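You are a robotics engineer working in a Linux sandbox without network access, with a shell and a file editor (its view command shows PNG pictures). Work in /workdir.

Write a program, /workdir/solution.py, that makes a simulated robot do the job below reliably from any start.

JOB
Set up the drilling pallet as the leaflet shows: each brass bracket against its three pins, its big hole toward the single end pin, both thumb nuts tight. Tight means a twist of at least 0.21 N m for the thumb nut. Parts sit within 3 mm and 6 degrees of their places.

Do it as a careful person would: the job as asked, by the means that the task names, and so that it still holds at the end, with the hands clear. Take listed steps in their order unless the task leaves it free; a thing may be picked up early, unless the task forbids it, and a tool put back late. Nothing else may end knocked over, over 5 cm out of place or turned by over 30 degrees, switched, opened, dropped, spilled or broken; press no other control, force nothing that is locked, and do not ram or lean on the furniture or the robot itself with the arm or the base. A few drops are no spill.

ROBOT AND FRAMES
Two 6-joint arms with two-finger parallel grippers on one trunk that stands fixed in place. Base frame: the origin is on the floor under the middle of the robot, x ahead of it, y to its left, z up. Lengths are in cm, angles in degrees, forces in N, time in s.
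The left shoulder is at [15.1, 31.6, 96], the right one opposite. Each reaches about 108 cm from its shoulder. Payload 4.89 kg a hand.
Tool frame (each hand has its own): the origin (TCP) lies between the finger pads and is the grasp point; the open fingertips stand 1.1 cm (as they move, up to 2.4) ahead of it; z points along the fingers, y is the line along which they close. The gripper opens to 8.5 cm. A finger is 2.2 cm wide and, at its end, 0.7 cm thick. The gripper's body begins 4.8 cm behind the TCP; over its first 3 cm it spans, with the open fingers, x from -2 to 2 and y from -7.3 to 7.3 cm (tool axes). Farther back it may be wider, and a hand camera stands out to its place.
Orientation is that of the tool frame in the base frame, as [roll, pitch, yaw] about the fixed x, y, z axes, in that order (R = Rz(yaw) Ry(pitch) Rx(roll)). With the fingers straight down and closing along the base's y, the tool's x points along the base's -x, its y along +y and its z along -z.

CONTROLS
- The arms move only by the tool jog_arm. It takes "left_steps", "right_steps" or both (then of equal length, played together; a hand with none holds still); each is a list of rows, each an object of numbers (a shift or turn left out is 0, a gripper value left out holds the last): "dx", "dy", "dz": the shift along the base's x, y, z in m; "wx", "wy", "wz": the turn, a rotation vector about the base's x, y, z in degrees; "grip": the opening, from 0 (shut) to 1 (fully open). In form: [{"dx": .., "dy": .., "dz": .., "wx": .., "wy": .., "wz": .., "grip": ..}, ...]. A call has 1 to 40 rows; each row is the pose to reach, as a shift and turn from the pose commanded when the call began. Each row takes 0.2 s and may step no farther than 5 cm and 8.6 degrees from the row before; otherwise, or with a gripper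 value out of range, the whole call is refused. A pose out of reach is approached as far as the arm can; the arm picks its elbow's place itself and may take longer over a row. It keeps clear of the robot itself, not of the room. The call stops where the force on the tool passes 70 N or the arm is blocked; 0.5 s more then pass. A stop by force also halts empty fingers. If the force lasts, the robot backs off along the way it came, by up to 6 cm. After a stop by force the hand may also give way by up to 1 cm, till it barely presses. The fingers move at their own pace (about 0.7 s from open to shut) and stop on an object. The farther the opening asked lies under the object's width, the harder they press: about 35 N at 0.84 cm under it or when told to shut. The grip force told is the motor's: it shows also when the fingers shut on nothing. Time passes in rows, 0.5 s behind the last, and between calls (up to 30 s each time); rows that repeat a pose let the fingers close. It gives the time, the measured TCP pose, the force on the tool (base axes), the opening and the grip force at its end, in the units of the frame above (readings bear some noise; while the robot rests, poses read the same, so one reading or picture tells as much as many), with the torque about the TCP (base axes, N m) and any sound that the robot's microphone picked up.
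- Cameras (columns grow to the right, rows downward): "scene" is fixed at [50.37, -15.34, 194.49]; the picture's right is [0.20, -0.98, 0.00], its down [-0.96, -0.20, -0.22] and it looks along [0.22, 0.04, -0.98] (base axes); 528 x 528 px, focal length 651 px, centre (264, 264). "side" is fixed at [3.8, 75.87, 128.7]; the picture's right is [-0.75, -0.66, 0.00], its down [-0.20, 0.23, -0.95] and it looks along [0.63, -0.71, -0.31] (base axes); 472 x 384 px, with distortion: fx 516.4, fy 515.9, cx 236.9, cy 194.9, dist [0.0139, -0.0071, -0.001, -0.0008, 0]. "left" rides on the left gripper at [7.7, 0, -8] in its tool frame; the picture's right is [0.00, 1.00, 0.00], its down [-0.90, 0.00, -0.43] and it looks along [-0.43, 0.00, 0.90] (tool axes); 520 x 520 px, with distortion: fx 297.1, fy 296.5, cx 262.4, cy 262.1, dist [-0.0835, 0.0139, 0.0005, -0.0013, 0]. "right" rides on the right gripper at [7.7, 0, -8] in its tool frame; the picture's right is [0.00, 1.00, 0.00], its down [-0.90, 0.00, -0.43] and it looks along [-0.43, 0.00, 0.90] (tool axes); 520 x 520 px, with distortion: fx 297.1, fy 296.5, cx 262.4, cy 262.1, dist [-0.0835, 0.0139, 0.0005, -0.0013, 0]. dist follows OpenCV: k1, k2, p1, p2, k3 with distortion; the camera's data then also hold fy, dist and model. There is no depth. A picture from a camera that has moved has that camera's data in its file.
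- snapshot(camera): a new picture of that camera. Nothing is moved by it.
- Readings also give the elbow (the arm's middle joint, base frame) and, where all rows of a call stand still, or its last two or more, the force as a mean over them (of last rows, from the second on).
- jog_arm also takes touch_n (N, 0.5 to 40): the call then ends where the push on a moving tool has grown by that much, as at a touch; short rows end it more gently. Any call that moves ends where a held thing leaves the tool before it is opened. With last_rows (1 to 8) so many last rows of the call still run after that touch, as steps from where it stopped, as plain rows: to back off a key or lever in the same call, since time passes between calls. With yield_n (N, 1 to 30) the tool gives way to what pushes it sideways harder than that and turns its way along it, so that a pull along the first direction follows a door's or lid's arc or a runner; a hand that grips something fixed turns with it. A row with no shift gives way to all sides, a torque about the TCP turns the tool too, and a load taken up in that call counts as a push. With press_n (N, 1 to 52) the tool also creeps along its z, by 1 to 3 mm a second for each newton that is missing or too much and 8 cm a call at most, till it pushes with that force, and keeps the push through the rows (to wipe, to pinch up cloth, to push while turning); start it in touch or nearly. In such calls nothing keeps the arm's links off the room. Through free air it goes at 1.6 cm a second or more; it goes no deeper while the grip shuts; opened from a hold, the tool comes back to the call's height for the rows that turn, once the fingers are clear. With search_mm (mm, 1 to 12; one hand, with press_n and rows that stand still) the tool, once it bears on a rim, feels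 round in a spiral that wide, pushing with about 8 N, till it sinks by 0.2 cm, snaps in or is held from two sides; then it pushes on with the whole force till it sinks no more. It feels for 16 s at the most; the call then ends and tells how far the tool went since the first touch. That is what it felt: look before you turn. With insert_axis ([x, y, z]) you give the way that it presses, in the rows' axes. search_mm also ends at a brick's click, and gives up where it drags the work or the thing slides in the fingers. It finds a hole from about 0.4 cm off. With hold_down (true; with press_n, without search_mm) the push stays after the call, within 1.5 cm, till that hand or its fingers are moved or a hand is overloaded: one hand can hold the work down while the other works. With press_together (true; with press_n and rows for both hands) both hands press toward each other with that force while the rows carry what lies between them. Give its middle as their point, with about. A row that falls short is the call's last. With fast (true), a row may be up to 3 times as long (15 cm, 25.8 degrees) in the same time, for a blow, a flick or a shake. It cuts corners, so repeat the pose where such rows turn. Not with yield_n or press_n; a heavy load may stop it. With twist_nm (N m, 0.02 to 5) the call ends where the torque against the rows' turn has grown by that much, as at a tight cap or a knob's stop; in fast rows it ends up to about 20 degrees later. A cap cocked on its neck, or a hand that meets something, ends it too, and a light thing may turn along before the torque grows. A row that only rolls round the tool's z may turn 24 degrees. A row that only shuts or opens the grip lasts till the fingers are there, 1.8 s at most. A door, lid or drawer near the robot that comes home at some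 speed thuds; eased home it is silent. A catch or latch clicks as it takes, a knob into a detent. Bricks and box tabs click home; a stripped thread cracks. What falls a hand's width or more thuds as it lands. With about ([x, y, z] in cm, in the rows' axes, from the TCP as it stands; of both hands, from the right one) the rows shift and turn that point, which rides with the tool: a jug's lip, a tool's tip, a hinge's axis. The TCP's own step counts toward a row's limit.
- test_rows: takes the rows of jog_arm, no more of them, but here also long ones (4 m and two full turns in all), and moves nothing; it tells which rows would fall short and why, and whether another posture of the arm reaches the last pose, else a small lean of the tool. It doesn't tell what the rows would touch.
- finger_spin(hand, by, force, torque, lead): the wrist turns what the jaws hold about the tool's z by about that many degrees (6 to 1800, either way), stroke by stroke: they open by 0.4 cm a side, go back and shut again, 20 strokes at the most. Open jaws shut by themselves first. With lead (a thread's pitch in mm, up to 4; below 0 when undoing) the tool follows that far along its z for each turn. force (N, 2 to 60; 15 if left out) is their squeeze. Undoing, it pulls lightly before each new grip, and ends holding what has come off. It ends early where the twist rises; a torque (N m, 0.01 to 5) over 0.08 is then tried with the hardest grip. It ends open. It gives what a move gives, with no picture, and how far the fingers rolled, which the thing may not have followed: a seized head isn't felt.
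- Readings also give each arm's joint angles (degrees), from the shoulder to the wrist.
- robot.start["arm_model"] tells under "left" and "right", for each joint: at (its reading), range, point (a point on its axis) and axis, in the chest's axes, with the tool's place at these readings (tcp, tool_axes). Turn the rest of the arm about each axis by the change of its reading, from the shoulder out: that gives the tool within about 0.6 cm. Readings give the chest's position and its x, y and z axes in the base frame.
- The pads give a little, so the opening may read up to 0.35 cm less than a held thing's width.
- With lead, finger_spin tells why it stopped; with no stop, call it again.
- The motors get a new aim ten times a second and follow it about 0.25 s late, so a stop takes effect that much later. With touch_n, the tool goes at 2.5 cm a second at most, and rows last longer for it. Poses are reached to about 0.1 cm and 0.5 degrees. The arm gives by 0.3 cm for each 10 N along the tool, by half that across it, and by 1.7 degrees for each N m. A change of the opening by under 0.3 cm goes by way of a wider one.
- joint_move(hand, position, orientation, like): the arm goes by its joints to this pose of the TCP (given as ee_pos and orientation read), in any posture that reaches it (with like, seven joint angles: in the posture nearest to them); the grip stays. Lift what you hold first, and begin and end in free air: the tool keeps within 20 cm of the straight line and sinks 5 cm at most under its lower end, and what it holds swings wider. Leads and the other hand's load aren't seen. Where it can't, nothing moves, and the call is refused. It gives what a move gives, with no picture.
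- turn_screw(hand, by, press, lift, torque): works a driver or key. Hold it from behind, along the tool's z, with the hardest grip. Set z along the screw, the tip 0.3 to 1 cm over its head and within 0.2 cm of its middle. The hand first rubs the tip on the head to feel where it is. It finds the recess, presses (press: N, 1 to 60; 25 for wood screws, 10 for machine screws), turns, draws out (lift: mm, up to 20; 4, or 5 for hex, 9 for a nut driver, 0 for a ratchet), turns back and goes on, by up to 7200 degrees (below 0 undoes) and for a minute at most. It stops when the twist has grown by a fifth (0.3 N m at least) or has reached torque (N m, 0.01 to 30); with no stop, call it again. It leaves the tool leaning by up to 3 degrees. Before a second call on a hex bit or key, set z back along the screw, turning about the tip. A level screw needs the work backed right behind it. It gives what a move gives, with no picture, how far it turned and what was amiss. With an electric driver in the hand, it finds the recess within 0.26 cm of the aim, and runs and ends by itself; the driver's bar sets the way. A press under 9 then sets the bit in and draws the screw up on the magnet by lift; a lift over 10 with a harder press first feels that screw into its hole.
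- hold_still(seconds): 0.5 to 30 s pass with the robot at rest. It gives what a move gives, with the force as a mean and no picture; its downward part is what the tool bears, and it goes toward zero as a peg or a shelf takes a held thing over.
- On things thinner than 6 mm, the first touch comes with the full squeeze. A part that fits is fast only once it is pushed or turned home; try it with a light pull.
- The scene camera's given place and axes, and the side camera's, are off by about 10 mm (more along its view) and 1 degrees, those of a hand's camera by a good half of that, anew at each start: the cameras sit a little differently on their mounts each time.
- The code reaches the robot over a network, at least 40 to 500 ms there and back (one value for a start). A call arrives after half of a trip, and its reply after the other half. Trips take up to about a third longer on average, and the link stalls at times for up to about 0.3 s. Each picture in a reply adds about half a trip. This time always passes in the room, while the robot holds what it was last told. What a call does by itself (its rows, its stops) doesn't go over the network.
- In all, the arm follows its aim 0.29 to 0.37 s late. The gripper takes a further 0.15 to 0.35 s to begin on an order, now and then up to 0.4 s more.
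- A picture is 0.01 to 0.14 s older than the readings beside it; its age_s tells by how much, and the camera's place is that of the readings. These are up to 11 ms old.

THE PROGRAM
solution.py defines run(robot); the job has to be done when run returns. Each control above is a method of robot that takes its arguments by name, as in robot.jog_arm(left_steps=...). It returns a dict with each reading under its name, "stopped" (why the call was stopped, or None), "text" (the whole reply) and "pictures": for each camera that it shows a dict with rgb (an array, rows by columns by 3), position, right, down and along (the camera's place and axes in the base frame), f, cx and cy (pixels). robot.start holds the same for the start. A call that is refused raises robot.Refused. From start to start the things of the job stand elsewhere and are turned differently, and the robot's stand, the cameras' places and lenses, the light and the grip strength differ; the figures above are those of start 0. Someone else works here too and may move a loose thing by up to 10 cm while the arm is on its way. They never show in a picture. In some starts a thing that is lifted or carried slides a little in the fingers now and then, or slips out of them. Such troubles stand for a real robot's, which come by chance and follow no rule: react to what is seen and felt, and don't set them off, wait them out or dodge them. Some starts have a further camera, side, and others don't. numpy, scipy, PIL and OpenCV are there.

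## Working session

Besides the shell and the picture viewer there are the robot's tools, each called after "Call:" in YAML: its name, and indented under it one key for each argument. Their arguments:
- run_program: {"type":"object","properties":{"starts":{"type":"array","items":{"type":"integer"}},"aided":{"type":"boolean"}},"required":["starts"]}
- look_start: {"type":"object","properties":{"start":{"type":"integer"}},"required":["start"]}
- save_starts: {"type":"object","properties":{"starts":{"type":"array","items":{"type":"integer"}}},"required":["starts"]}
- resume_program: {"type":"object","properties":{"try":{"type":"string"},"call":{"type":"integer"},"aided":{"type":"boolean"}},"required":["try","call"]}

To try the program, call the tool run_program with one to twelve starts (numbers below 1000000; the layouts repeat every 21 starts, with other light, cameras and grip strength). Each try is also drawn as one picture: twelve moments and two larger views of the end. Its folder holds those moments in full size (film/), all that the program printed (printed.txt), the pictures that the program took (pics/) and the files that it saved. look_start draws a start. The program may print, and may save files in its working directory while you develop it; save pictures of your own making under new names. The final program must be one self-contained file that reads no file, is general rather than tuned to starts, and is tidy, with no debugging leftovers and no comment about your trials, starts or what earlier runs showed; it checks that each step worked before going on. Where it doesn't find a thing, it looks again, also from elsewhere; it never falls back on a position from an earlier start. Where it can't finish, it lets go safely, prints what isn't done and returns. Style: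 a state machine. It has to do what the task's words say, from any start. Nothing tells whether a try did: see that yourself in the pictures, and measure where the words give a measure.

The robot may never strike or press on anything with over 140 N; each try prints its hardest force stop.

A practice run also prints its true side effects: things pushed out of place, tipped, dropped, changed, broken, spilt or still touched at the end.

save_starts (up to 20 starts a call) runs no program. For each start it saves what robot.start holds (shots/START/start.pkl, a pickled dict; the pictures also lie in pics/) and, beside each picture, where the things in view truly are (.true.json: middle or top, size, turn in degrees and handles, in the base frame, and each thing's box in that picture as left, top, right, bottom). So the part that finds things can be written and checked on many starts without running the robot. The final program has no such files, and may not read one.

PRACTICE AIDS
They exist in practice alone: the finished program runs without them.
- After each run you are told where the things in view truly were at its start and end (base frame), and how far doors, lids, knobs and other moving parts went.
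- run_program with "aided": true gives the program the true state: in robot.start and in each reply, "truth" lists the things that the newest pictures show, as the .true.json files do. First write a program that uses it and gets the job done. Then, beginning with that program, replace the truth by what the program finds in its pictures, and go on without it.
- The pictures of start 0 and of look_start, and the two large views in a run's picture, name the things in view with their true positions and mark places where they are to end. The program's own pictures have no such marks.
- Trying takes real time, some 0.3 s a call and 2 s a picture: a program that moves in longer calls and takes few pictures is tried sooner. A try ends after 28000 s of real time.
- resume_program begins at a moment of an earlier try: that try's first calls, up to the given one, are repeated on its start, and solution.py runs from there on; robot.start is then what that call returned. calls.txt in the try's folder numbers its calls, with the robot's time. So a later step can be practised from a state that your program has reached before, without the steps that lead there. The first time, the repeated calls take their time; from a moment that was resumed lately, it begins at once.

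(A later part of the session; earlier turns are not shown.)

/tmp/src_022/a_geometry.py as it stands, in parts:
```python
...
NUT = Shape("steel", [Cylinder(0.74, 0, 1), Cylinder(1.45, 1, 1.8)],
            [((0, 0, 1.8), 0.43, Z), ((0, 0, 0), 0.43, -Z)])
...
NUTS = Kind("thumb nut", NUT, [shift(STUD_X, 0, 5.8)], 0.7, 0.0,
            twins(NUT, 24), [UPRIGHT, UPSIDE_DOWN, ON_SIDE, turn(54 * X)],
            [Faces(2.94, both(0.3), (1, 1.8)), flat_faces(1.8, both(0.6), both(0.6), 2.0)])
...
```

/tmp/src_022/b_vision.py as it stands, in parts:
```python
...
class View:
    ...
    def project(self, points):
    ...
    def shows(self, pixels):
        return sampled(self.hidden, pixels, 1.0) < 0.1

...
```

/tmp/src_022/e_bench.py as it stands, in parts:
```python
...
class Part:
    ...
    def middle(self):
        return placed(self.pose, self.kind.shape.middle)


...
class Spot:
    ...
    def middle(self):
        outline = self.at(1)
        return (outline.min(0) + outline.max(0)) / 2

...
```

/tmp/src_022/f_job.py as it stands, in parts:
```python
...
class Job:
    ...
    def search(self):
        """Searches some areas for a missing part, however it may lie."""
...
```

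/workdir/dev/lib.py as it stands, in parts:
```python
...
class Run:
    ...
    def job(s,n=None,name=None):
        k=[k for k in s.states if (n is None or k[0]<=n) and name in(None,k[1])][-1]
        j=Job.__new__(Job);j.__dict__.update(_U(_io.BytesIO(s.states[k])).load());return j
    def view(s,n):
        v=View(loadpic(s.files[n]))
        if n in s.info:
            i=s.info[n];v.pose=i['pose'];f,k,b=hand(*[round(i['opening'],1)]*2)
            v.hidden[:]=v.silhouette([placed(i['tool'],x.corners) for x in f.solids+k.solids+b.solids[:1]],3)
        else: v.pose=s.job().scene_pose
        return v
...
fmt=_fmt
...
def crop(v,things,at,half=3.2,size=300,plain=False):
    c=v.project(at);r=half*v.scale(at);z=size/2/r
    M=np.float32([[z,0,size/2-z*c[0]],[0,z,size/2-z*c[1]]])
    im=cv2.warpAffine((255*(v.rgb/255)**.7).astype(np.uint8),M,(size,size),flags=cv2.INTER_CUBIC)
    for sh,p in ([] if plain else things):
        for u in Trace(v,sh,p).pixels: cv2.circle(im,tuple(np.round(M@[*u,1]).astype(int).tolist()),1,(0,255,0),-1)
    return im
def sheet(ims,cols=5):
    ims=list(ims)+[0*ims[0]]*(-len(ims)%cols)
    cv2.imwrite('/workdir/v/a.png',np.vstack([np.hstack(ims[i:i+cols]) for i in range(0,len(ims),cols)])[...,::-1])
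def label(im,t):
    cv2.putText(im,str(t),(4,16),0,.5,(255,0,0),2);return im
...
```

```bash
cd /workdir; dev/tr 22 23 | tail -32; for r in runs/0{17,18,19,20,21,22}_start*; do grep -H "fingers missed\|fell short\|met something" $r/log.txt | sed 's/runs.//; s/.log.txt:/ /' ; done | cut -c1-100
```

```text
87 left <e0.57 S0.57> 0.04
95 !! TROUBLE the right arm was stopped in row 19 (right hand): the held thing left the tool
102 !! TROUBLE the right arm fell short
112 spot [ 71.6 -22.9  75.0] 2 locating pin <(71.4,-21.7,74.6 y10.2 t90.0) e0.53 S0.53>
114 spot [ 71.6 -22.9  75.0] 3 locating pin <(71.5,-21.7,74.6 y9.5 t90.0) e0.49 S0.49>
120 inspected locating pin <(80.2,-26.7,74.8 y-90.1 t0.0) e0.34 S0.34> 0.39
126 inspected locating pin <(82.0,-4.62,74.8 y89.9 t0.0) e0.26 S0.26> 0.33
128 stray [ 71.6 -22.9  75.0] locating pin <(71.5,-21.7,74.6 y8.9 t90.0) e0.51 S0.64> [ 71.8  -23.6  74.6]
128 CARRY locating pin 19.3 (71.5,-21.7,74.6 y8.9 t90.0) right False 1.20 lean 180.0 180.0
130 aim <e0.46 S0.46> 0.02
138 CARRY locating pin 8.69 (68.7,-3.49,74.6 y-42.6 t90.0) left True 1.20 lean 130.0 140.0
163 !! TROUBLE the locating pin slipped
175 inspected locating pin <(82.0,-4.61,74.8 y89.9 t0.0) e0.25 S0.25> 0.31
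181 stray [84.5 -7.54 76.2] locating pin <(85.6,-2.46,76.2 y-0.0 t0.0) e0.89 S1.11> [85.6 -2.46 78.1]
181 CARRY locating pin 0.19 (85.6,-2.46,76.2 y-0.0 t0.0) right False 1.20 lean 180.0 180.0
198 spot [71.0 -2.14 75.0] 2 locating pin <(70.3,-2.53,74.0 y-0.0 t0.0) e0.73 S0.73>
198 CARRY locating pin 0.67 (70.3,-2.53,74.0 y-0.0 t0.0) right True 1.20 lean 180.0 180.0
301 !! TROUBLE the right arm was stopped in row 7 (right hand): the held thing left the tool
309 spot [ 68.5 -19.8  75.0] 2 bracket <(68.5,-19.9,74.0 y5.3 t0.0) e0.81 S0.81>
315 CARRY bracket 0.23 (68.5,-19.9,74.0 y5.3 t0.0) right True 0.80 lean 180.0 180.0
411 !! TROUBLE the washer slipped
419 spot [83.5  0.4  75.0] 2 washer <(83.6,0.18,74.0 y0.0 t0.0) e0.63 S0.63>
431 CARRY washer 1.68 (83.6,0.18,74.0 y0.0 t0.0) right True 2.30 lean 180.0 180.0
433 aim <e0.53 S0.53> 0.07
480 !! TROUBLE the thumb nut slipped
496 stray [ 84.4 -25.5  76.2] thumb nut <(86.1,-20.9,77.6 y-16.3 t90.0) e0.54 S0.67> [ 85.8 -21.8  77.6]
496 CARRY thumb nut inf (86.1,-20.9,77.6 y-16.3 t90.0)
496 CARRY thumb nut inf (86.1,-20.9,77.6 y-16.3 t90.0)
496 !! TROUBLE no thumb nut can be grasped
512 CARRY thumb nut inf (86.1,-20.9,77.6 y-16.3 t90.0)
512 CARRY thumb nut inf (86.1,-20.9,77.6 y-16.3 t90.0)
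512 !! TROUBLE no thumb nut can be grasped
021_start21 210 756s !! TROUBLE the fingers missed the locating pin
021_start21 248 876s !! TROUBLE the fingers missed the locating pin
021_start21 375 1294s !! TROUBLE the fingers missed the locating pin
021_start21 416 1447s !! TROUBLE the fingers missed the locating pin
021_start22 136 359s !! TROUBLE the fingers missed the rest block
022_start19 432 1119s !! TROUBLE the fingers missed the washer
022_start21 426 1109s !! TROUBLE the fingers missed the washer
022_start21 457 1193s !! TROUBLE the fingers missed the washer
022_start21 486 1273s !! TROUBLE the fingers missed the washer
022_start21 517 1354s !! TROUBLE the fingers missed the washer
022_start21 548 1432s !! TROUBLE the fingers missed the washer
022_start21 580 1516s !! TROUBLE the fingers missed the washer
022_start21 611 1596s !! TROUBLE the fingers missed the washer
022_start23 102 281s !! TROUBLE the right arm fell short
022_start41 283 776s !! TROUBLE the fingers missed the rest block
022_start41 411 1049s !! TROUBLE the fingers missed the washer
022_start41 727 2026s !! TROUBLE the fingers missed the washer
022_start41 757 2095s !! TROUBLE the fingers missed the washer
```

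```bash
cd /workdir; cat > dev/wt <<'E'
#!/usr/bin/env python3
# all takes of a kind
import sys,glob,re
kind=sys.argv[1]
for f in sorted(glob.glob('/workdir/runs/*/log.txt')):
    if int(f.split('/')[-2][:3])<int(sys.argv[2]): continue
    L=open(f).read().splitlines()
    for i,l in enumerate(L):
        m=re.search(r'CARRY '+kind+r' \S+ \(([^ ]*) y\S+ t(\S+)\) (\w+) \w+ (\S+) .* tool \(([^ ]*) y\S+ t([^)]*)\)',l)
        if not m: continue
        z=float(m[1].split(',')[2])
        if len(sys.argv)>3 and z>float(sys.argv[3]): continue
        js=[]
        for k in L[i+1:i+40]:
            if 'CARRY' in k: break
            if '.jog_' in k:
                js.append(k)
                if re.search(r'\.jog_ [lr] 1 ',k): break
        if len(js)<2 or not re.search(r'\.jog_ [lr] 1 ',js[-1]): continue
        g=lambda k:re.search(r'\[ *(\S+) +(\S+) +(\S+)\] F \[ *(\S+) +(\S+) +(\S+)\].* o (\S+)',k).groups()
        a,b=g(js[-2]),g(js[-1]);tz=float(m[5].split(',')[2])
        print(f.split('/')[-2],l.split()[0],m[1],'t',m[2],m[3],'w',m[4],'lean %.0f'%(180-float(m[6])),'dz %.2f %.2f'%(float(a[2])-tz,float(b[2])-tz),'Fz',a[5],b[5],'o',b[6])
E
chmod +x dev/wt; dev/wt washer 10 75.5; echo; dev/wt "rest block" 21 | awk '$NF<1.5'; tail -30 runs/022_start21/printed.txt | cut -c1-200 | head -5; sed -n 225,304p src/a_geometry.py
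```

```text
015_start2 408 72.44,-5.52,74.00 t 0.0 right w 2.30 lean 0 dz -0.06 -0.06 Fz -0.20 0.00 o 2.24
022_start21 421 100.85,-12.88,74.11 t 0.0 right w 2.30 lean 20 dz 0.03 0.15 Fz 0.90 2.70 o 0.00
022_start21 452 100.85,-12.72,74.11 t 0.0 right w 2.30 lean 25 dz 0.02 0.16 Fz 0.00 3.40 o 0.00
022_start21 480 100.89,-12.59,74.11 t 0.0 right w 2.30 lean 25 dz 0.01 0.14 Fz 0.50 4.50 o 0.01
022_start21 512 101.06,-12.61,74.11 t 0.0 right w 2.30 lean 35 dz 0.07 0.07 Fz -0.10 0.70 o 0.00
022_start21 543 103.57,-19.36,74.11 t 0.0 right w 2.30 lean 25 dz -0.04 0.16 Fz -0.20 3.10 o 0.00
022_start21 574 103.73,-19.22,74.11 t 0.0 right w 2.30 lean 25 dz 0.02 0.15 Fz -0.90 3.00 o 0.01
022_start21 606 103.96,-19.28,74.11 t 0.0 right w 2.30 lean 30 dz 0.04 0.17 Fz -0.50 3.10 o 0.01
022_start21 637 104.05,-19.34,74.11 t 0.0 right w 2.30 lean 35 dz -0.09 -0.09 Fz -0.10 -0.10 o 2.12
022_start23 431 83.61,0.18,74.01 t 0.0 right w 2.30 lean 0 dz -0.01 0.00 Fz -0.50 -0.40 o 2.11
022_start41 476 92.39,7.53,74.05 t 0.0 left w 2.30 lean 15 dz -0.04 -0.03 Fz -0.10 0.10 o 2.27
022_start41 722 72.60,-4.38,74.05 t 0.0 right w 2.30 lean 5 dz 0.06 0.22 Fz -0.20 0.60 o 0.00
022_start41 750 72.32,-3.20,74.05 t 0.0 right w 2.30 lean 5 dz 0.01 0.20 Fz 0.10 3.80 o 0.00
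022_start41 780 72.77,-3.47,74.05 t 0.0 right w 2.30 lean 5 dz -0.09 -0.09 Fz -0.30 -0.20 o 2.21

021_start22 129 89.02,16.38,74.00 t 0.0 left w 2.20 lean 30 dz -0.05 -0.05 Fz -0.50 0.30 o 0.02
022_start41 278 81.44,-31.54,74.05 t 0.0 right w 2.20 lean 30 dz -0.02 -0.02 Fz 0.00 0.10 o 0.00
DROP locating pin 66
Trouble: the locating pin slipped
Trouble: the right arm was stopped in row 11 (right hand): the held thing left the tool
DROP heel post 261
Trouble: the heel post slipped
    "red",
    [Solid([(x, y, z) for y in both(1.1)
            for x, z in ((-4.1, 0), (-4.1, 1.2), (2.5, 1.2), (4.1, 0.5), (4.1, 0))])],
    [((x, 0, z), 0.47, n) for x in (0.1, -2.9) for z, n in ((1.2, Z), (0, -Z))])
WASHER = Shape("black", [Cylinder(1.11, 0, 0.4)], [((0, 0, 0.4), 0.4, Z), ((0, 0, 0), 0.4, -Z)])
NUT = Shape("steel", [Cylinder(0.74, 0, 1), Cylinder(1.45, 1, 1.8)],
            [((0, 0, 1.8), 0.43, Z), ((0, 0, 0), 0.43, -Z)])
LEAFLET = Shape("white", [Solid([(x, y, z) for y in both(21) for x, z in ((0, 0), (15, 26), (18, 0))])])


# ---------------------------------------------------------------- kinds of parts

@dataclass
class Faces:
    """Two opposite faces that the pads can pinch, as x and z spans of a frame midway between."""
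    width: float
    xs: tuple
    zs: tuple
    frame: np.ndarray = field(default_factory=shift)
    cost: float = 0.0


@dataclass(eq=False)
class Kind:
    name: str
    shape: Shape
    seats: list  # its poses in a station
    entry: float  # how far above its seat it meets the hole, dowels or stud that guide it
    drop: float  # how far above its seat it may be let go
    twins: np.ndarray  # the turns that leave it looking the same
    rests: list  # the attitudes in which it can lie, upright first
    faces: list


def twins(shape, count, flips=False):
    over = shift(*shape.middle) @ turn(180 * X) @ shift(*-shape.middle)
    return np.array([flip @ turn(360 / count * n * Z)
                     for flip in [shift(), over][:1 + flips] for n in range(count)])


UPRIGHT, ON_SIDE, ON_OTHER_SIDE, UPSIDE_DOWN = (turn(angle * X) for angle in (0, 90, -90, 180))
ON_END = turn(-90 * Y)


def flat_faces(height, xs, ys, cost):
    """The foot and the top of a part."""
    return Faces(height, xs, ys, shift(z=height / 2) @ ON_SIDE, cost)


def end_faces(length, ys, zs, cost):
    return Faces(length, ys, zs, turn(90 * Z), cost)


PINS = Kind("locating pin", PIN, [shift(x, y, -1.4) for x, y in PIN_HOLES], 1.4, -0.3,
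            twins(PIN, 24, True), [UPRIGHT, ON_SIDE],
            [Faces(1.2, both(0.3), (0.2, 3.6)), flat_faces(3.8, both(0.35), both(0.35), 2.0)])
BLOCKS = Kind("rest block", BLOCK, [shift(WORK_X) @ turn(90 * Z)], 0.8, 0.55,
              twins(BLOCK, 2, True), [UPRIGHT, ON_SIDE, ON_END],
              [Faces(2.2, both(3), (0, 1.2)), end_faces(6.0, both(1.1), (0, 1.2), 1.5),
               flat_faces(1.2, both(3), both(1.1), 1.0)])
BRACKETS = Kind("bracket", BRACKET, [shift(WORK_X + 0.08, -0.08, 1.2) @ turn(-90 * Z)], 1.2, 0.0,
                twins(BRACKET, 1), [UPRIGHT, turn(100 * X), turn(-100 * X), UPSIDE_DOWN],
                [Faces(0.8, both(2.8), (0.7, 3.0)), Faces(2.4, both(3.3), (0, 0.7), cost=2.0),
                 end_faces(6.6, both(1.2), (0, 0.7), 2.0), flat_faces(3.0, both(1.8), both(0.4), 2.0)])
POSTS = Kind("heel post", POST, [shift(HEEL_X, 0, -1.3)], 1.3, -0.3,
             twins(POST, 24), [UPRIGHT, ON_SIDE],
             [Faces(2.0, both(0.3), (1.5, 5.4)), flat_faces(6.3, both(0.3), both(0.3), 3.0)])
STRAPS = Kind("strap clamp", STRAP, [shift(STUD_X - 0.1, 0, 4.2)], 2.3, 0.0,
              twins(STRAP, 1), [UPRIGHT, ON_SIDE, ON_OTHER_SIDE, UPSIDE_DOWN, ON_END],
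              [Faces(2.2, (-4.1, 3.0), (0, 1.2)), flat_faces(1.2, (-4.1, 2.5), both(1.1), 1.0),
               end_faces(8.2, both(1.1), (0, 0.8), 9.0)])
WASHERS = Kind("washer", WASHER, [shift(STUD_X, 0, 5.4)], 1.1, 0.5,
               twins(WASHER, 24, True), [UPRIGHT],
               [Faces(2.3, both(0.3), (0, 0.4)), flat_faces(0.4, both(0.8), both(0.8), 3.0)])
NUTS = Kind("thumb nut", NUT, [shift(STUD_X, 0, 5.8)], 0.7, 0.0,
            twins(NUT, 24), [UPRIGHT, UPSIDE_DOWN, ON_SIDE, turn(54 * X)],
            [Faces(2.94, both(0.3), (1, 1.8)), flat_faces(1.8, both(0.6), both(0.6), 2.0)])
LEAFLET_ORDER = [PINS, BLOCKS, BRACKETS, POSTS, STRAPS, WASHERS, NUTS]
```

```bash
cd /workdir; dev/lg 22 41 276 284 250; echo; dev/lg 21 22 129 137 250; echo; dev/lg 22 19 425 433 250; echo; dev/lg 22 41 403 412 250; echo; dev/lg 22 23 95 103 250
```

```text
276 756s   .snap right
276 756s spot [ 81.33 -31.44  75.05] 1 None <(0.00,0.00,0.00 y0.0 t0.0) e0.00 h0.00 c0.00 v0.00 S0.00>
277 762s   .jog_ r 14  [81.21 -27.97 85.92] F [0.60 -0.20 -0.60] T [0.00 0.03 -0.02] o 8.54  
278 762s   .snap right
278 762s spot [ 81.33 -31.44  75.05] 2 rest block <(81.44,-31.54,74.05 y64.4 t0.0) e0.76 h0.83 c0.87 v1.00 S0.76>
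278 762s CARRY rest block 4.99 (81.44,-31.54,74.05 y64.4 t0.0) right True 2.20 (89.48,-21.53,76.25 y-0.1 t0.0) tool (81.04,-32.36,77.05 y-115.6 t150.0) (88.56,-21.53,79.25 y179.9 t150.0)
279 769s   .jog_ r 18  [81.15 -32.39 81.98] F [0.30 0.70 -0.60] T [0.05 0.02 -0.01] o 3.04  
280 769s   .snap right
280 769s aim <(81.38,-31.58,74.05 y64.0 t0.0) e0.89 h0.68 c0.90 v1.00 S0.89> 0.10
281 772s   .jog_ r 10 {touch_n: 6} [80.88 -32.45 78.36] F [-0.90 0.30 -0.50] T [0.02 -0.01 -0.01] o 3.04  
282 774s   .jog_ r 5 {touch_n: 6} [81.05 -32.45 77.03] F [-0.10 0.50 0.00] T [0.00 0.01 -0.05] o 3.04  
283 776s   .jog_ r 1  [81.05 -32.45 77.03] F [-1.00 0.10 0.10] T [0.01 0.00 -0.04] o 0.00  
283 776s !! TROUBLE the fingers missed the rest block
284 778s   .jog_ r 1  [81.05 -32.45 77.03] F [-0.80 -0.30 -0.60] T [0.01 0.02 0.00] o 0.41  

129 342s   .snap right
129 342s left <(84.47,-26.52,76.20 y0.4 t0.0) e0.79 h0.60 c0.99 v0.87 S0.79> 0.06
129 342s CARRY rest block 4.22 (89.02,16.38,74.00 y-2.5 t0.0) left True 2.20 (84.50,-6.54,76.20 y0.0 t0.0) tool (88.10,16.42,76.75 y177.5 t150.0) (83.58,-6.54,78.95 y-180.0 t150.0)
130 347s   .jog_ r 14  [41.86 -46.11 99.85] F [-0.10 -0.20 0.30] T [-0.02 0.02 -0.01] o 2.61  
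131 351s   .jog_ l 15  [87.86 16.25 81.50] F [0.40 0.40 0.30] T [-0.04 -0.03 0.03] o 2.97  
132 351s   .snap left
132 351s aim <(89.13,16.37,74.00 y-2.3 t0.0) e0.81 h0.73 c0.90 v1.00 S0.81> 0.11
133 354s   .jog_ l 9 {touch_n: 6} [88.36 16.54 78.55] F [0.40 0.20 -0.20] T [-0.01 -0.02 -0.01] o 2.97  
134 355s   .jog_ l 2  [88.20 16.44 78.26] F [0.30 -0.10 -0.50] T [-0.02 0.00 0.02] o 2.97  
135 357s   .jog_ l 6 {touch_n: 6} [88.24 16.36 76.70] F [-0.30 0.00 -0.50] T [0.02 0.03 0.00] o 2.97  
136 359s   .jog_ l 1  [88.24 16.35 76.70] F [0.20 -0.40 0.30] T [0.02 -0.04 0.02] o 0.02  
136 359s !! TROUBLE the fingers missed the rest block
137 360s   .jog_ l 1  [88.24 16.35 76.70] F [0.50 -0.60 0.70] T [0.05 -0.01 -0.01] o 0.39  

425 1106s   .jog_ r 1  [84.50 -9.87 83.07] F [0.70 0.00 -0.20] T [-0.02 0.02 -0.02] o 2.55  
426 1108s   .jog_ r 4  [84.49 -9.87 88.08] F [0.10 -0.70 0.50] T [-0.01 0.02 0.02] o 2.55  
427 1108s   .snap right
427 1108s left <(84.47,-9.70,80.50 y90.1 t0.0) e0.71 h0.38 c0.82 v0.94 S0.71> 0.15
427 1108s CARRY washer 1.36 (83.24,15.38,76.70 y38.9 t0.0) right True 2.30 (84.49,-23.33,81.70 y-0.1 t0.0) tool (82.80,15.03,79.05 y-141.1 t165.0) (83.93,-23.33,84.05 y179.9 t165.0)
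428 1113s   .jog_ r 10  [82.81 15.08 83.97] F [0.40 -0.10 0.10] T [-0.04 0.01 0.01] o 3.08  
429 1113s   .snap right
429 1113s aim <(83.13,15.27,76.70 y39.0 t0.0) e0.80 h0.68 c0.81 v0.91 S0.80> 0.16
430 1116s   .jog_ r 10 {touch_n: 6} [82.72 14.85 80.14] F [0.30 0.60 -1.60] T [-0.03 0.02 -0.01] o 3.08  
431 1118s   .jog_ r 5 {touch_n: 6} [82.64 14.92 79.02] F [0.30 0.10 -0.60] T [-0.02 -0.01 0.00] o 3.08  
432 1119s   .jog_ r 1  [82.68 14.96 79.53] F [0.50 -0.40 0.50] T [-0.01 0.01 -0.01] o 0.00 ST 1 : the held thing left the tool
432 1119s !! TROUBLE the fingers missed the washer
433 1121s   .jog_ r 1  [82.68 14.95 79.55] F [-0.20 -0.70 0.20] T [0.01 0.02 0.00] o 0.42  

403 1030s   .jog_ r 4  [89.42 -4.94 88.15] F [0.30 0.20 -0.10] T [-0.03 -0.04 -0.03] o 2.71  
404 1030s   .snap right
404 1030s left <(89.44,-4.77,80.45 y90.0 t0.0) e0.87 h0.85 c0.86 v0.96 S0.87> 0.09
404 1030s CARRY washer 3.86 (100.46,9.46,76.65 y-6.6 t0.0) left True 2.30 (89.48,-18.33,81.65 y-30.1 t0.0) tool (99.42,9.58,78.89 y173.4 t150.0) (88.59,-17.81,83.89 y149.9 t150.0)
405 1037s   .jog_ r 18  [41.97 -46.19 100.09] F [0.00 1.10 1.10] T [0.01 0.01 0.00] o 2.71  
406 1041s   .jog_ l 17  [99.48 9.78 83.82] F [-1.20 0.10 0.30] T [0.05 0.01 -0.01] o 3.10  
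407 1041s   .snap left
407 1041s aim <(100.41,9.38,76.65 y-6.7 t0.0) e0.85 h0.91 c0.86 v0.88 S0.85> 0.09
408 1044s   .jog_ l 10 {touch_n: 6} [99.42 9.37 80.07] F [-0.20 -0.80 -0.50] T [0.03 0.01 0.03] o 3.10  
409 1046s   .jog_ l 5 {touch_n: 6} [99.41 9.53 78.79] F [0.30 -1.10 -0.40] T [-0.03 0.00 0.02] o 3.10  
410 1047s   .jog_ l 2  [99.35 9.46 78.88] F [-0.20 -0.70 -0.10] T [0.01 0.01 0.00] o 3.10  
411 1049s   .jog_ l 1  [99.23 9.38 79.21] F [-1.00 0.00 0.80] T [-0.02 0.02 -0.03] o 0.00 ST 1 : the held thing left the tool
411 1049s !! TROUBLE the fingers missed the washer
412 1050s   .jog_ l 1  [99.21 9.39 79.26] F [-1.40 -0.40 2.00] T [0.03 0.04 -0.02] o 0.40  

 95 266s   .jog_ r 19  [80.35 -26.46 82.86] F [-0.40 1.00 -0.60] T [0.02 0.00 -0.01] o 0.00 ST 19 : the held thing left the tool
 95 266s !! TROUBLE the right arm was ST 19 : the held thing left the tool
 96 268s   .jog_ r 1  [80.25 -26.44 82.87] F [0.00 0.10 0.50] T [-0.01 0.01 -0.01] o 0.40  
 97 269s   .jog_ r 4  [80.37 -26.32 87.90] F [0.50 -0.20 0.20] T [-0.01 -0.03 -0.02] o 0.40  
 98 272s   .jog_ r 11  [42.08 -46.29 100.07] F [0.10 0.30 0.20] T [-0.02 0.02 0.03] o 0.40  
 99 272s   .snap scene
100 278s   .jog_ r 16  [73.02 7.19 88.68] F [0.60 0.10 0.30] T [-0.02 -0.02 0.02] o 8.52  
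101 278s   .snap right
101 278s spot [ 71.66 -22.94  75.01] 0 None <(0.00,0.00,0.00 y0.0 t0.0) e0.00 h0.00 c0.00 v0.00 S0.00>
102 281s   .jog_ r 8  [73.24 -20.83 91.27] F [0.10 -0.20 0.90] T [-0.01 -0.02 0.00] o 8.52  
102 281s !! TROUBLE the right arm fell short
103 282s   .jog_ r 1  [73.25 -20.82 91.29] F [0.00 0.00 0.30] T [0.01 -0.04 -0.02] o 8.52  
```

```bash
cd /workdir; dev/tr 22 41 | sed -n '/283 !!/,+6p'; dev/tr 21 22 | sed -n '/136 !!/,+6p'; dev/wt washer 15 | awk '{split($3,a,","); if (a[3]>75.5) print}' | cut -d' ' -f1,2,3,6,10- ; grep -n "RACK" src/a_geometry.py; grep -n -A8 "^RACK =" src/a_geometry.py
```

```text
283 !! TROUBLE the fingers missed the rest block
291 spot [ 74.9 -31.0  75.0] 2 rest block <(75.1,-31.2,74.0 y62.8 t0.0) e0.78 S0.78>
291 CARRY rest block 4.99 (75.1,-31.2,74.0 y62.8 t0.0) right True 2.20 lean 150.0 150.0
411 !! TROUBLE the fingers missed the washer
431 CARRY washer 3.89 (100.9,9.99,76.6 y-4.3 t0.0) left True 2.30 lean 150.0 150.0
454 !! TROUBLE the washer slipped
462 spot [92.0  7.29 75.0] 2 washer <(92.3,7.53,74.0 y0.0 t0.0) e0.78 S0.75>
136 !! TROUBLE the fingers missed the rest block
144 spot [ 90.1 -36.0  75.  ] 2 thumb nut <(90.0,-35.7,74.0 y-0.0 t0.0) e0.78 S0.78>
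148 spot [80.5 18.1  75.  ] 2 rest block <(80.6,18.1,74.0 y-4.7 t0.0) e0.89 S0.89>
148 CARRY rest block 4.22 (80.6,18.1,74.0 y-4.7 t0.0) left True 2.20 lean 150.0 150.0
161 SEARCHED [ 0.1   0.02 -0.06]
327 !! TROUBLE the right arm was stopped in row 9 (right hand): the held thing left the tool
335 spot [ 93.5 -21.9  75.  ] 2 thumb nut <(93.8,-22.0,75.8 y0.0 t180.0) e0.87 S0.87>
015_start2 341 82.27,7.63,76.60 right 5 dz -0.09 -0.09 Fz 0.70 -0.10 o 2.27
015_start2 368 84.77,-21.22,81.59 right 1 dz 0.07 0.25 Fz 0.20 3.60 o 0.00
015_start2 391 84.61,-20.92,81.55 right 3 dz 0.02 0.03 Fz -0.10 0.50 o 2.29
015_start2 420 82.85,11.54,76.60 right 10 dz -0.02 -0.03 Fz 0.00 0.20 o 2.11
015_start5 435 93.77,15.22,76.62 left 30 dz 0.01 0.03 Fz -0.50 0.90 o 2.33
015_start5 448 93.73,19.26,76.62 left 15 dz -0.05 -0.06 Fz 1.50 0.30 o 2.26
015_start6 469 90.35,8.40,76.62 right 20 dz 0.03 0.00 Fz 0.10 -0.30 o 2.32
015_start6 483 90.59,12.39,76.62 left 5 dz -0.02 0.01 Fz 0.60 0.10 o 2.29
015_start8 480 82.73,4.62,76.59 right 0 dz 0.02 0.02 Fz -0.40 -1.00 o 2.27
015_start8 507 82.91,8.70,76.59 right 5 dz -0.07 -0.07 Fz 0.50 0.70 o 2.20
016_start10 237 95.71,3.81,76.61 right 25 dz 0.01 0.01 Fz 0.00 0.10 o 2.10
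016_start10 250 95.06,7.75,76.61 left 15 dz 0.04 0.03 Fz 0.40 -0.60 o 2.12
016_start11 230 95.34,11.20,76.60 left 20 dz 0.04 0.05 Fz 0.10 0.80 o 2.12
016_start11 244 96.70,14.96,76.60 left 10 dz 0.01 0.01 Fz 0.40 0.00 o 2.35
016_start12 271 91.55,2.67,76.61 right 15 dz -0.04 -0.03 Fz -0.20 0.00 o 2.26
016_start12 286 92.67,6.50,76.61 left 10 dz 0.01 0.02 Fz -0.30 -0.30 o 2.26
016_start14 257 95.36,10.93,76.64 left 30 dz -0.04 -0.03 Fz -0.30 -0.20 o 2.12
016_start14 273 94.16,14.73,76.64 left 10 dz -0.04 -0.04 Fz -0.50 0.00 o 2.22
016_start9 251 96.37,5.31,76.63 right 25 dz -0.10 -0.10 Fz -0.10 0.60 o 2.16
016_start9 266 96.40,9.30,76.63 left 15 dz -0.05 -0.05 Fz 0.50 -0.80 o 2.12
021_start16 227 82.97,-1.89,76.60 right 0 dz 0.07 0.08 Fz 0.70 -0.80 o 2.30
021_start16 242 82.34,2.04,76.60 right 0 dz 0.07 0.08 Fz -0.20 -0.60 o 2.13
021_start18 240 87.56,8.18,76.63 right 15 dz -0.05 -0.02 Fz -0.40 1.10 o 2.11
021_start18 257 86.62,12.06,76.63 left 10 dz -0.19 -0.19 Fz -0.10 0.10 o 2.18
021_start22 265 87.81,6.57,76.60 right 10 dz -0.06 -0.05 Fz -0.20 -0.60 o 2.12
021_start22 277 86.56,10.35,76.60 left 10 dz -0.03 -0.02 Fz -0.40 -0.40 o 2.13
021_start24 233 91.19,12.55,76.60 right 25 dz 0.10 0.10 Fz 0.30 0.20 o 2.13
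021_start24 248 90.33,16.45,76.60 left 10 dz -0.06 -0.07 Fz -1.00 -0.20 o 2.16
021_start34 258 90.95,13.54,76.61 left 20 dz -0.11 -0.10 Fz 0.50 -0.20 o 2.27
021_start34 276 90.96,17.54,76.61 left 5 dz -0.01 -0.01 Fz 0.20 0.60 o 2.30
021_start36 223 95.20,-1.04,76.64 right 15 dz -0.04 -0.05 Fz 0.10 -0.20 o 2.19
021_start36 236 95.51,2.94,76.64 left 20 dz 0.00 -0.01 Fz 0.20 -1.20 o 2.21
021_start38 260 94.36,11.19,76.64 right 30 dz -0.01 -0.02 Fz 0.40 0.20 o 2.14
021_start38 274 96.08,14.80,76.64 left 15 dz -0.05 -0.03 Fz 1.20 -0.10 o 2.12
022_start19 427 83.24,15.38,76.70 right 15 dz -0.03 0.48 Fz -0.60 0.50 o 0.00
022_start19 450 83.52,15.15,76.70 right 15 dz -0.03 -0.03 Fz 0.10 0.20 o 2.25
022_start19 462 80.98,18.29,76.70 left 10 dz -0.09 -0.09 Fz 0.50 0.50 o 2.28
022_start21 383 102.21,13.48,76.71 left 30 dz -0.12 -0.12 Fz 0.10 0.90 o 2.28
022_start21 649 102.07,17.39,76.71 left 20 dz -0.05 -0.04 Fz 0.30 -0.20 o 2.13
022_start23 387 82.12,7.61,76.61 right 5 dz -0.04 -0.03 Fz -0.10 -0.30 o 2.27
022_start23 400 82.71,11.55,76.61 right 10 dz -0.04 -0.03 Fz -0.50 0.80 o 2.17
022_start25 356 95.01,10.44,76.61 left 30 dz 0.04 0.03 Fz -0.60 0.00 o 2.13
022_start25 374 93.33,14.05,76.61 left 10 dz 0.05 0.05 Fz -0.60 -0.20 o 2.12
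022_start28 403 92.64,11.72,76.61 right 25 dz 0.05 0.06 Fz -0.60 0.00 o 2.16
022_start28 420 92.83,15.70,76.61 left 15 dz -0.08 -0.07 Fz 0.40 0.10 o 2.26
022_start32 390 95.31,11.24,76.67 left 20 dz -0.14 -0.12 Fz -0.50 0.30 o 2.10
022_start32 405 96.67,14.99,76.67 left 10 dz -0.07 -0.05 Fz -0.20 0.60 o 2.24
022_start41 404 100.46,9.46,76.65 left 30 dz -0.01 0.32 Fz -0.10 0.80 o 0.00
022_start41 431 100.94,9.99,76.65 left 30 dz 0.01 0.01 Fz -0.50 0.10 o 2.27
022_start41 445 101.16,13.99,76.65 left 20 dz -0.11 -0.11 Fz 0.50 0.30 o 2.12
022_start41 569 89.50,-4.73,81.65 right 5 dz 0.02 -0.04 Fz -0.40 0.90 o 2.28
022_start41 598 89.73,-5.81,82.36 right 40 dz -0.09 -0.08 Fz -1.80 0.00 o 2.11
022_start59 358 94.31,11.18,76.61 right 30 dz -0.04 -0.03 Fz -0.20 0.40 o 2.13
022_start59 371 96.02,14.79,76.61 left 15 dz -0.02 -0.01 Fz 0.30 -0.30 o 2.14
208:RACK_HOLES = list(product((-8.15, -4.35, -0.55, 3.55), both(2)))
209:RACK_PEGS = list(product([7.95], both(2)))
210:RACK = Shape("blue", [box(both(9.78), both(3.55), (0, 1.45))], pitch=0.45)
212:                      for x, y in RACK_PEGS for r, top in ((0.7, 2.6), (0.38, 3.15))])
217:BRACKET = Shape(
285:BRACKETS = Kind("bracket", BRACKET, [shift(WORK_X + 0.08, -0.08, 1.2) @ turn(-90 * Z)], 1.2, 0.0,
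286:                twins(BRACKET, 1), [UPRIGHT, turn(100 * X), turn(-100 * X), UPSIDE_DOWN],
302:LEAFLET_ORDER = [PINS, BLOCKS, BRACKETS, POSTS, STRAPS, WASHERS, NUTS]
210:RACK = Shape("blue", [box(both(9.78), both(3.55), (0, 1.45))], pitch=0.45)
211-PEGS = Shape("grey", [Cylinder(r, 1.45, top, x, y)
212-                      for x, y in RACK_PEGS for r, top in ((0.7, 2.6), (0.38, 3.15))])
213-
214-PIN = Shape("steel", [Cylinder(0.6, 0.2, 3.6), Cylinder(0.48, 0, 3.8)])
215-BLOCK = Shape("grey", [box(both(3), both(1.1), (0, 1.2))],
216-              [((x, 0, z), 0.39, n) for x in both(2) for z, n in ((1.2, Z), (0, -Z))])
217-BRACKET = Shape(
218-    "brass",
```

```bash
cd /workdir/dev; cat > t_nut.py <<'E'
from lib import *
r=Run(22,23);j=r.job(496,'choose')
p=[p for p in j.bench.parts if p.kind is NUTS][0]
print(fmt(p.pose),fmt(j.bench.pallet))
ims=[]
for n in sorted(r.info):
    if 484<=n<=496:
        v=r.view(n)
        if v.shows(v.project(p.middle[None])).all(): ims.append(label(crop(v,[(NUT,p.pose)],p.middle,6,400),n))
sheet(ims[:6],3)
E
python3 t_nut.py
```

```text
(86.11,-20.95,77.66 y-16.3 t90.0) (84.49,-16.54,76.21 y89.9 t0.0)
```

View /workdir/v/a.png

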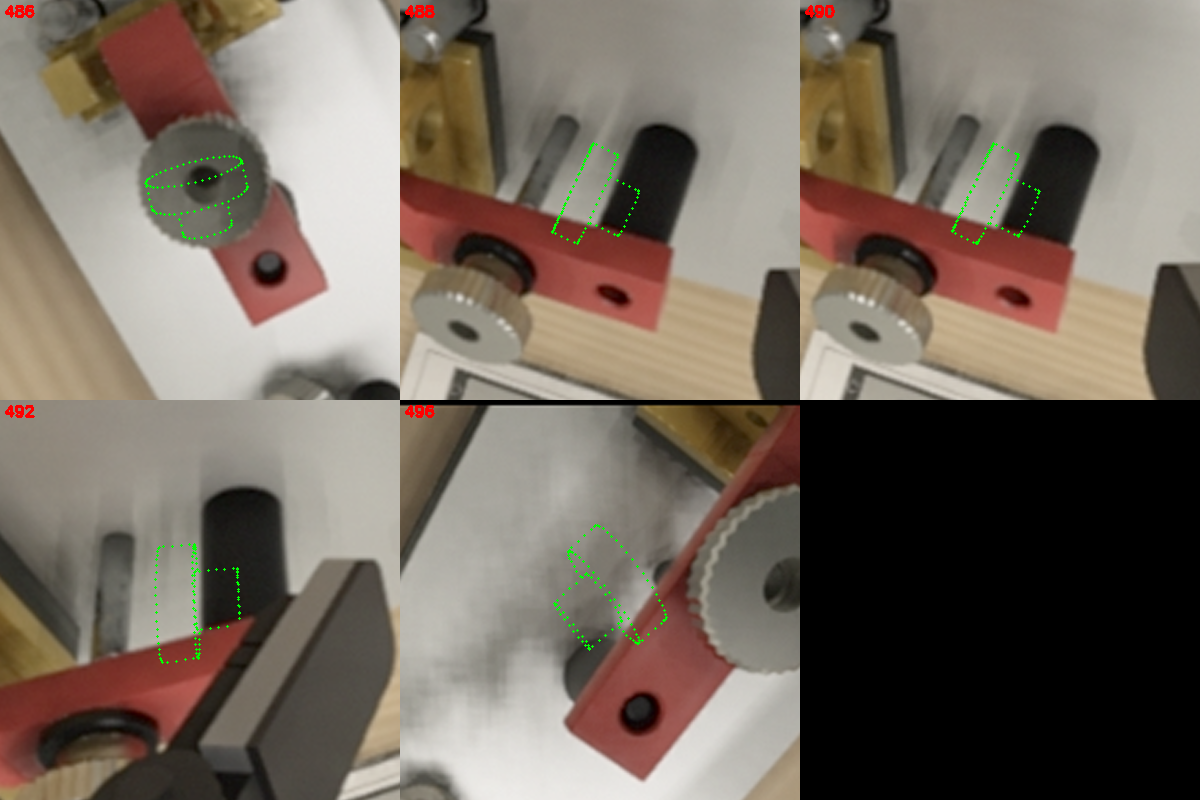

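```bash
cd /workdir; cat src/e_bench.py
```

```text
# ---------------------------------------------------------------- what is known of the bench

CLUTTER_HEIGHT = 9
CERTAIN, SURE, LIKELY, POSSIBLE = 0.62, 0.5, 0.44, 0.37  # grades of a fit's score
IN_PLACE, AGAINST_PINS = 0.35, 0.25
AREA_HALF, TILE_HALF = 9, 3


def apart(shape, pose, other):
    """The farthest that a point of a shape lies from where it would be in the other pose."""
    return norm(placed(pose, shape.corners) - placed(other, shape.corners), axis=1).max()


def best_of(fits):
    return max(fits, key=lambda fit: fit.score, default=Fit(shift()))


@dataclass(eq=False)
class Part:
    kind: Kind
    pose: np.ndarray
    racked: bool = False
    can_wait: bool = False
    started: "Seat" = None  # the seat on whose stud a nut already sits

    @property
    def middle(self):
        return placed(self.pose, self.kind.shape.middle)


def tipped_up(kind, pose):
    """The direction that would be straight up if a part lay flat in the nearest of its rests."""
    return min(((pose @ twin)[:3, :3] @ rest[2, :3] for rest in kind.rests for twin in kind.twins), key=slant)


def lies_flat(part, level):
    return any(rest[2, :3] @ (part.pose @ twin)[2, :3] > 0.99999
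               and abs(part.middle[2] - level - resting_height(part.kind.shape, rest)) < 0.01
               for rest in part.kind.rests for twin in part.kind.twins)


@dataclass(eq=False)
class Seat:
    kind: Kind
    place: np.ndarray  # in the pallet's frame
    filled: bool = False
    slack: bool = False  # its nut has not taken the twist

    def lies_on(self, other):
        return (other.kind is not PINS and self.kind is not POSTS and self.place[0, 3] * other.place[0, 3] > 0
                and LEAFLET_ORDER.index(self.kind) > LEAFLET_ORDER.index(other.kind))


@dataclass(eq=False)
class Spot:
    """Something not recognised, between an eye and an outline on the bench."""
    eye: np.ndarray
    outline: np.ndarray
    large: bool = False
    looks: int = 0

    @property
    def middle(self):
        outline = self.at(1)
        return (outline.min(0) + outline.max(0)) / 2

    @property
    def shape(self):
        """The room that it may take up."""
        return Shape("grey", [Solid(np.vstack([self.outline, self.at(CLUTTER_HEIGHT)]))])

    def at(self, height):
        return self.outline + (self.eye - self.outline) * height / (self.eye - self.outline[0])[2]

    def places(self, height, pitch):
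        outline = self.at(height)
        margin = np.array([0.7, 0.7, 0])
        return lattice(outline.min(0) - margin, outline.max(0) + margin, pitch)[:, :, 0].reshape(-1, 3)


class Bench:
    def __init__(self, pallet):
        self.pallet = pallet
        self.rack = self.leaflet = self.outline = None
        self.first_view = self.last_view = self.changed = None  # from the surveys
        self.rack_known, self.pallet_known = False, True
        self.parts = []
        self.spots, self.clutter = [], []  # the spots still to be looked at, and the others
        self.searches = []  # still to be made for a missing part: the areas, and the score that will do
        self.seats = [Seat(kind, turn(station * Z) @ place)
                      for kind in LEAFLET_ORDER for station in (0, 180) for place in kind.seats]

    @property
    def level(self):
        return self.pallet[2, 3] - PALLET_HEIGHT

    @property
    def middle(self):
        return self.pallet[:3, 3] - PALLET_HEIGHT * Z

    @property
    def stations(self):
        return list(placed(self.pallet, [(x, 0, 0) for x in both(AREA_HALF)]))

    @property
    def open_seats(self):
        return [seat for seat in self.seats if not seat.filled]

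    def things(self, *without):
        """The shapes and poses of all known things."""
        things = [(PALLET, self.pallet), (RACK, self.rack), (PEGS, self.rack), (LEAFLET, self.leaflet)]
        things += [(seat.kind.shape, self.pallet @ seat.place)
                   for seat in self.seats if seat.filled and seat not in without]
        things += [(part.kind.shape, part.pose) for part in self.parts if part not in without]
        return [(shape, pose) for shape, pose in things if pose is not None]

    def around(self, place, *without, reach=6):
        """The things that may hide something at this place."""
        return [(shape, pose) for shape, pose in self.things(*without)
                if norm((placed(pose, shape.middle) - place)[:2]) < shape.radius + reach]

    def relief(self, *without, seats=()):
        """The heights of things as they are, or as they will be when these seats are filled."""
        unknown = [(spot.shape, shift()) for spot in self.spots + self.clutter if spot not in without]
        coming = [(seat.kind.shape, self.pallet @ seat.place) for seat in seats]
        return Relief(self.middle, self.level, self.things(*without) + unknown + coming)

    def missing(self):
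        """The kinds of which more parts are needed than are known to lie anywhere."""
        return [kind for kind in LEAFLET_ORDER
                if sum(seat.kind is kind for seat in self.open_seats) > sum(part.kind is kind for part in self.parts)]

    def inland(self, point):
        """How far a point lies inside the bench's edge."""
        return cv2.pointPolygonTest(self.outline[:, :2].astype(np.float32), point[:2].tolist(), True)

    def sits(self, seat, pose):
        bare = seat.kind is BRACKETS and not any(other.filled and other.lies_on(seat) for other in self.seats)
        gap = min(apart(seat.kind.shape, pose @ twin, self.pallet @ seat.place) for twin in seat.kind.twins)
        return gap < (AGAINST_PINS if bare else IN_PLACE)

    def note(self, kind, pose):
        """Records a part that was found."""
        part, seats = Part(kind, pose), [seat for seat in self.open_seats if seat.kind is kind]
        self.parts.append(part)
        for seat in seats:
            offset = (pose - self.pallet @ seat.place)[:3, 3]
            if kind is NUTS and norm(offset * (1, 1, 0.3)) < IN_PLACE and slant(pose[:3, 2]) < 12:
                part.started, part.can_wait = seat, True
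                part.pose = shift(z=offset[2]) @ self.pallet @ seat.place
            elif kind is not BRACKETS and self.sits(seat, pose):
                seat.filled = True
                self.parts.remove(part)
        self.clutter = [spot for spot in self.clutter
                        if spot.large or norm(spot.middle - part.middle) > kind.shape.radius + 2]

    def fitted_near(self, place):
        """The filled seats, in their order, whose parts come near a place and can be lifted off."""
        def gap(seat):
            return norm((placed(self.pallet @ seat.place, seat.kind.shape.skin) - place)[:, :2], axis=1).min()

        clamped = [np.sign(seat.place[0, 3]) for seat in self.seats if seat.filled and seat.kind is NUTS]
        near = [seat for seat in self.seats if seat.filled and np.sign(seat.place[0, 3]) not in clamped and gap(seat) < 3]
        return [seat for seat in self.seats if seat in near or seat.filled and any(map(seat.lies_on, near))]

    def vacate(self, seat):
        """Counts the part in a seat as loose again."""
        seat.filled = False
        self.parts.append(Part(seat.kind, self.pallet @ seat.place))

    # ---- the rack

    def sockets(self):
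        """The kinds and poses of the parts that the rack can hold."""
        return ([(PINS, self.rack @ shift(x, y, 0.4)) for x, y in RACK_HOLES]
                + [(WASHERS, self.rack @ shift(x, y, 2.6)) for x, y in RACK_PEGS])

    def find_rack(self, view):
        fit = found_slab(view, RACK, "blue", self.level)
        if fit.score < 0.3:
            raise Trouble("the rack is not to be seen")
        ways = [fit.pose, fit.pose @ turn(180 * Z)]
        if self.rack is None:
            rings = np.vstack([circle((x, y, 3.0), 0.8)[0] for x, y in RACK_PEGS])
            self.rack = min(ways, key=lambda way: sampled(view.grey, view.project(placed(way, rings))).mean())
        pose = min(ways, key=lambda way: norm((way - self.rack)[:3, 0]))
        if not self.rack_known or apart(RACK, pose, self.rack) > 1.0:
            self.rack, self.rack_known = pose, False
            self.parts = [part for part in self.parts if not part.racked]

    def read_rack(self, view):
        """Notes, from a close and slanting view, where the rack stands and what it holds."""
        fit = found_near([view], RACK, self.rack, 1.5, range(-4, 5, 2))
        if fit.score < 0.4:
            raise Trouble("the rack is not where it was seen")
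        self.rack, self.rack_known = fit.pose, True
        for kind, pose in self.sockets():
            fit = refined([view], kind.shape, pose, 0.05 * SLIDING, self.around(pose[:3, 3]))
            trace("socket", kind.name, fit)
            if fit.edges > 0.42 and fit.colour > 0.22:
                self.parts.append(Part(kind, fit.pose, racked=True))

    # ---- things that lie on the bench

    def survey(self, view):
        """Brings the loose things up to date from a picture of the whole bench."""
        self.first_view, self.last_view = self.first_view or view, view
        self.changed = view.differs_from(self.first_view)
        self.leaflet = found_leaflet(view, self.middle)
        self.find_rack(view)
        odd = view.tints["bench"] < 0.5
        wood = ndimage.binary_opening(~odd, disc(0.6 * view.scale(self.middle)))
        self.outline = view.on_level(cv2.convexHull(max(blobs(wood), key=cv2.contourArea)), self.level)
        for part in [part for part in self.parts if not part.racked]:
            covered = view.covered_by(part.kind.shape, part.pose)
            if odd[covered].mean() < 0.5 and self.changed[covered].mean() > 0.1:
                self.parts.remove(part)
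        spots = self.unexplained(view)
        self.spots = [spot for spot in spots
                      if not spot.large and all(norm(spot.middle - old.middle) > 1 for old in self.clutter)]
        self.clutter = [spot for spot in spots if spot not in self.spots]
        grid = self.middle + lattice((-16, -32, 0), (16, 32, 0), 16).reshape(-1, 3)
        grid = [place for place in sorted(grid, key=lambda place: norm(place - self.middle)) if self.inland(place) > -4]
        likeliest = self.new_places(view) + self.stations + [placed(self.rack, RACK.middle)]
        self.searches = [(likeliest, SURE), (grid, SURE), (likeliest, POSSIBLE)]

    def new_places(self, view):
        """The places on the bench where something unknown has come to lie since the first survey."""
        scale, new = view.scale(self.middle), self.changed & (view.tints["bench"] < 0.5)
        for shape, pose in self.things() + [(kind.shape, pose) for kind, pose in self.sockets()]:
            new &= ~view.covered_by(shape, pose, 1)
        found = sorted(blobs(ndimage.binary_opening(new, np.ones((2, 2)))), key=cv2.contourArea, reverse=True)
        places = [view.on_level(blob, self.level + 1).mean(0)
                  for blob in found if cv2.contourArea(blob) > 0.4 * scale ** 2]
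        return [place for place in places if self.inland(place) > 0][:3]

    def unexplained(self, view):
        """The spots of a view that no known thing accounts for."""
        scale = view.scale(self.middle)
        odd = (view.tints["bench"] < 0.5) & ndimage.binary_erosion(view.silhouette([self.outline]), disc(3))
        for shape, pose in self.things() + [(kind.shape, pose) for kind, pose in self.sockets()]:
            odd &= ~view.covered_by(shape, pose, {LEAFLET: 1.2, PALLET: 0.25}.get(shape, 0.5) * scale)
        odd = ndimage.binary_opening(odd, np.ones((max(3, int(0.5 * scale)),) * 2))
        spots, cluttered = [], np.zeros_like(odd)
        for blob in sorted(blobs(ndimage.binary_dilation(odd)), key=cv2.contourArea, reverse=True):
            spot = Spot(view.eye, view.on_level(cv2.convexHull(blob), self.level))
            length = max(cv2.minAreaRect(spot.outline[:, :2].astype(np.float32))[1])
            spot.large = length > 19 or norm(spot.middle - self.middle) > 47 or cluttered[tuple(blob.T[::-1])].any()
            if spot.large:
                cluttered |= view.silhouette([spot.outline], 0.6 * scale)
            if spot.large or cv2.contourArea(blob) > 0.7 * scale ** 2 and self.inland(spot.middle) > 0:
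                spots.append(spot)
        return spots

    def guess(self, spot, views, tumbled):
        """The kind and the fit of the missing part that most likely lies flat at a spot."""
        blockers = self.around(spot.middle)
        found = [(None, Fit(shift()))]
        for kind in self.missing() if views else []:
            for rest in kind.rests if tumbled else [UPRIGHT]:
                middles = spot.places(resting_height(kind.shape, rest), search_pitch(kind.shape))
                found += [(kind, searched(views, kind.shape, stances(kind, rest, 10), middles, SLIDING, blockers)[0])]
        return max(found, key=lambda guess: guess[1].score)

    def free_place(self, part):
        """A clear place on the bench, handy for both arms, where a part can be set down."""
        relief = self.relief(part)
        clear = ndimage.distance_transform_edt(relief.maps[0] < self.level + 0.1) * relief.PITCH
        places = self.middle + lattice((-25, -35, 0), (0, 45, 0), 1.0).reshape(-1, 3)
        room = np.minimum(clear[tuple(relief.cells(places).T)], [self.inland(place) - 3 for place in places])
        costs = (-np.minimum(room, part.kind.shape.radius + 4) + 0.08 * norm(places[:, :2] - (72, -5), axis=1)
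                 + 0.02 * norm(places - part.middle, axis=1))
        return places[costs.argmin()]

    # ---- parts that have fallen on or against something

    def stray(self, kind, area, views):
        """The best fit of a part that lies anyhow in an area."""
        shape, things = kind.shape, self.around(area, reach=2 * AREA_HALF)
        views, relief = [view.without(things) for view in views], Relief(area, self.level, things)
        fits = []
        for middle, attitude in self.leads(kind, area, coarse_views(views, shape, area), relief):
            middles = middle + lattice((-0.9, -0.9, -1.2), (0.9, 0.9, 1.2), 0.15).reshape(-1, 3)
            blockers = self.around(middle)
            flat = found_near(views, shape, self.laid(shape, attitude, middle, relief), 0.9, (-7, 0, 7), blockers)
            for fit in [flat] + searched(views, shape, leanings(kind, attitude), middles, TUMBLING, blockers):
                fits.append(replace(fit, credit=self.credit(kind, fit.pose, relief)))
            if best_of(fits).score > 0.92:
                break
        return self.bedded(kind, best_of(fits), views, relief) if fits else Fit(shift())

    def credit(self, kind, pose, relief):
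        """How believable it is that a part lies in a pose. It can neither float nor sink into
        things, it mostly lies flat, and its fall leaves a change in the survey."""
        skin = placed(pose, kind.shape.skin)
        sunk = np.any([skin[:, 2] < self.level - 0.25] + [
            other.contains(placed(inv(where), skin), 0.25) for other, where in self.around(pose[:3, 3])], axis=0)
        if sunk.mean() > 0.08 or relief.room(pose[None], kind.shape.skin, 0.3)[0] > 0.4:
            return 0.0
        propped = np.ptp(relief.heights(skin, 0.5)) > 0.1
        credit = 1.0 if slant(tipped_up(kind, pose)) < 10 else 0.87 if propped else 0.7
        if self.last_view is self.first_view:
            return credit
        covered = self.last_view.covered_by(kind.shape, pose)
        return credit * (1.25 if self.changed[covered].sum() >= 0.25 * covered.sum() else 0.6)

    def laid(self, shape, attitude, middle, relief):
        """The pose of a shape that lies in this attitude on the surface nearest to its foot."""
        foot = middle[2] - resting_height(shape, attitude)
        floor = min((self.level, self.pallet[2, 3], relief.heights(middle)), key=lambda height: abs(height - foot))
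        return lying_at(shape, attitude, np.r_[middle[:2], floor])

    def bedded(self, kind, fit, views, relief):
        """Lays a fit that is nearly level flat on what is under it, and raises any other out of that."""
        shape, middle, up = kind.shape, placed(fit.pose, kind.shape.middle), tipped_up(kind, fit.pose)
        pose = self.laid(shape, turn(slant(up) * unit(np.cross(up, Z))) @ attitude_of(fit.pose), middle, relief)
        if slant(up) < 10 and norm(placed(pose, shape.middle) - middle) < 0.5:
            flat = refined(views, shape, pose, SLIDING, self.around(middle))
            if flat.score * fit.credit > 0.75 * fit.score:
                return replace(fit, pose=flat.pose)
        sunk = -relief.room(fit.pose[None], shape.skin, 0)[0]
        return replace(fit, pose=shift(z=sunk * (0 < sunk < 0.3)) @ fit.pose)

    def leads(self, kind, area, views, relief):
        """The likeliest places and attitudes of a part in an area, roughly."""
        found, half = [], np.array([TILE_HALF, TILE_HALF, 1.0])
        for tile in area + lattice(-2 * half, 2 * half, 2 * TILE_HALF)[:, :, 0].reshape(-1, 3):
            middles = lattice(tile - half, tile + half, 0.2).reshape(-1, 3)
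            highest = relief.heights(middles, kind.shape.radius / 2) + 1.7
            if self.leaflet is not None:
                highest[LEAFLET.contains(placed(inv(self.leaflet), middles) * (1, 1, 0) + 0.1 * Z, 0)] = 0
            for height in np.arange(self.level + 1.1, min(highest.max() + 1, self.level + 10), 2.1):
                slab = middles + (height - tile[2]) * Z
                for rest in kind.rests:
                    attitudes = stances(kind, rest, 15)
                    scores = matches(views, kind.shape, attitudes, slab) * (slab[:, 2] < highest)
                    row, column = np.unravel_index(scores.argmax(), scores.shape)
                    found.append((scores.max(), slab[column], attitudes[row]))
        leads = []
        for _, middle, attitude in sorted(found, key=lambda lead: -lead[0]):
            if all(norm(middle - place) + norm(attitude - other) > 1.2 for place, other in leads):
                leads.append((middle, attitude))
        return leads[:8]
```

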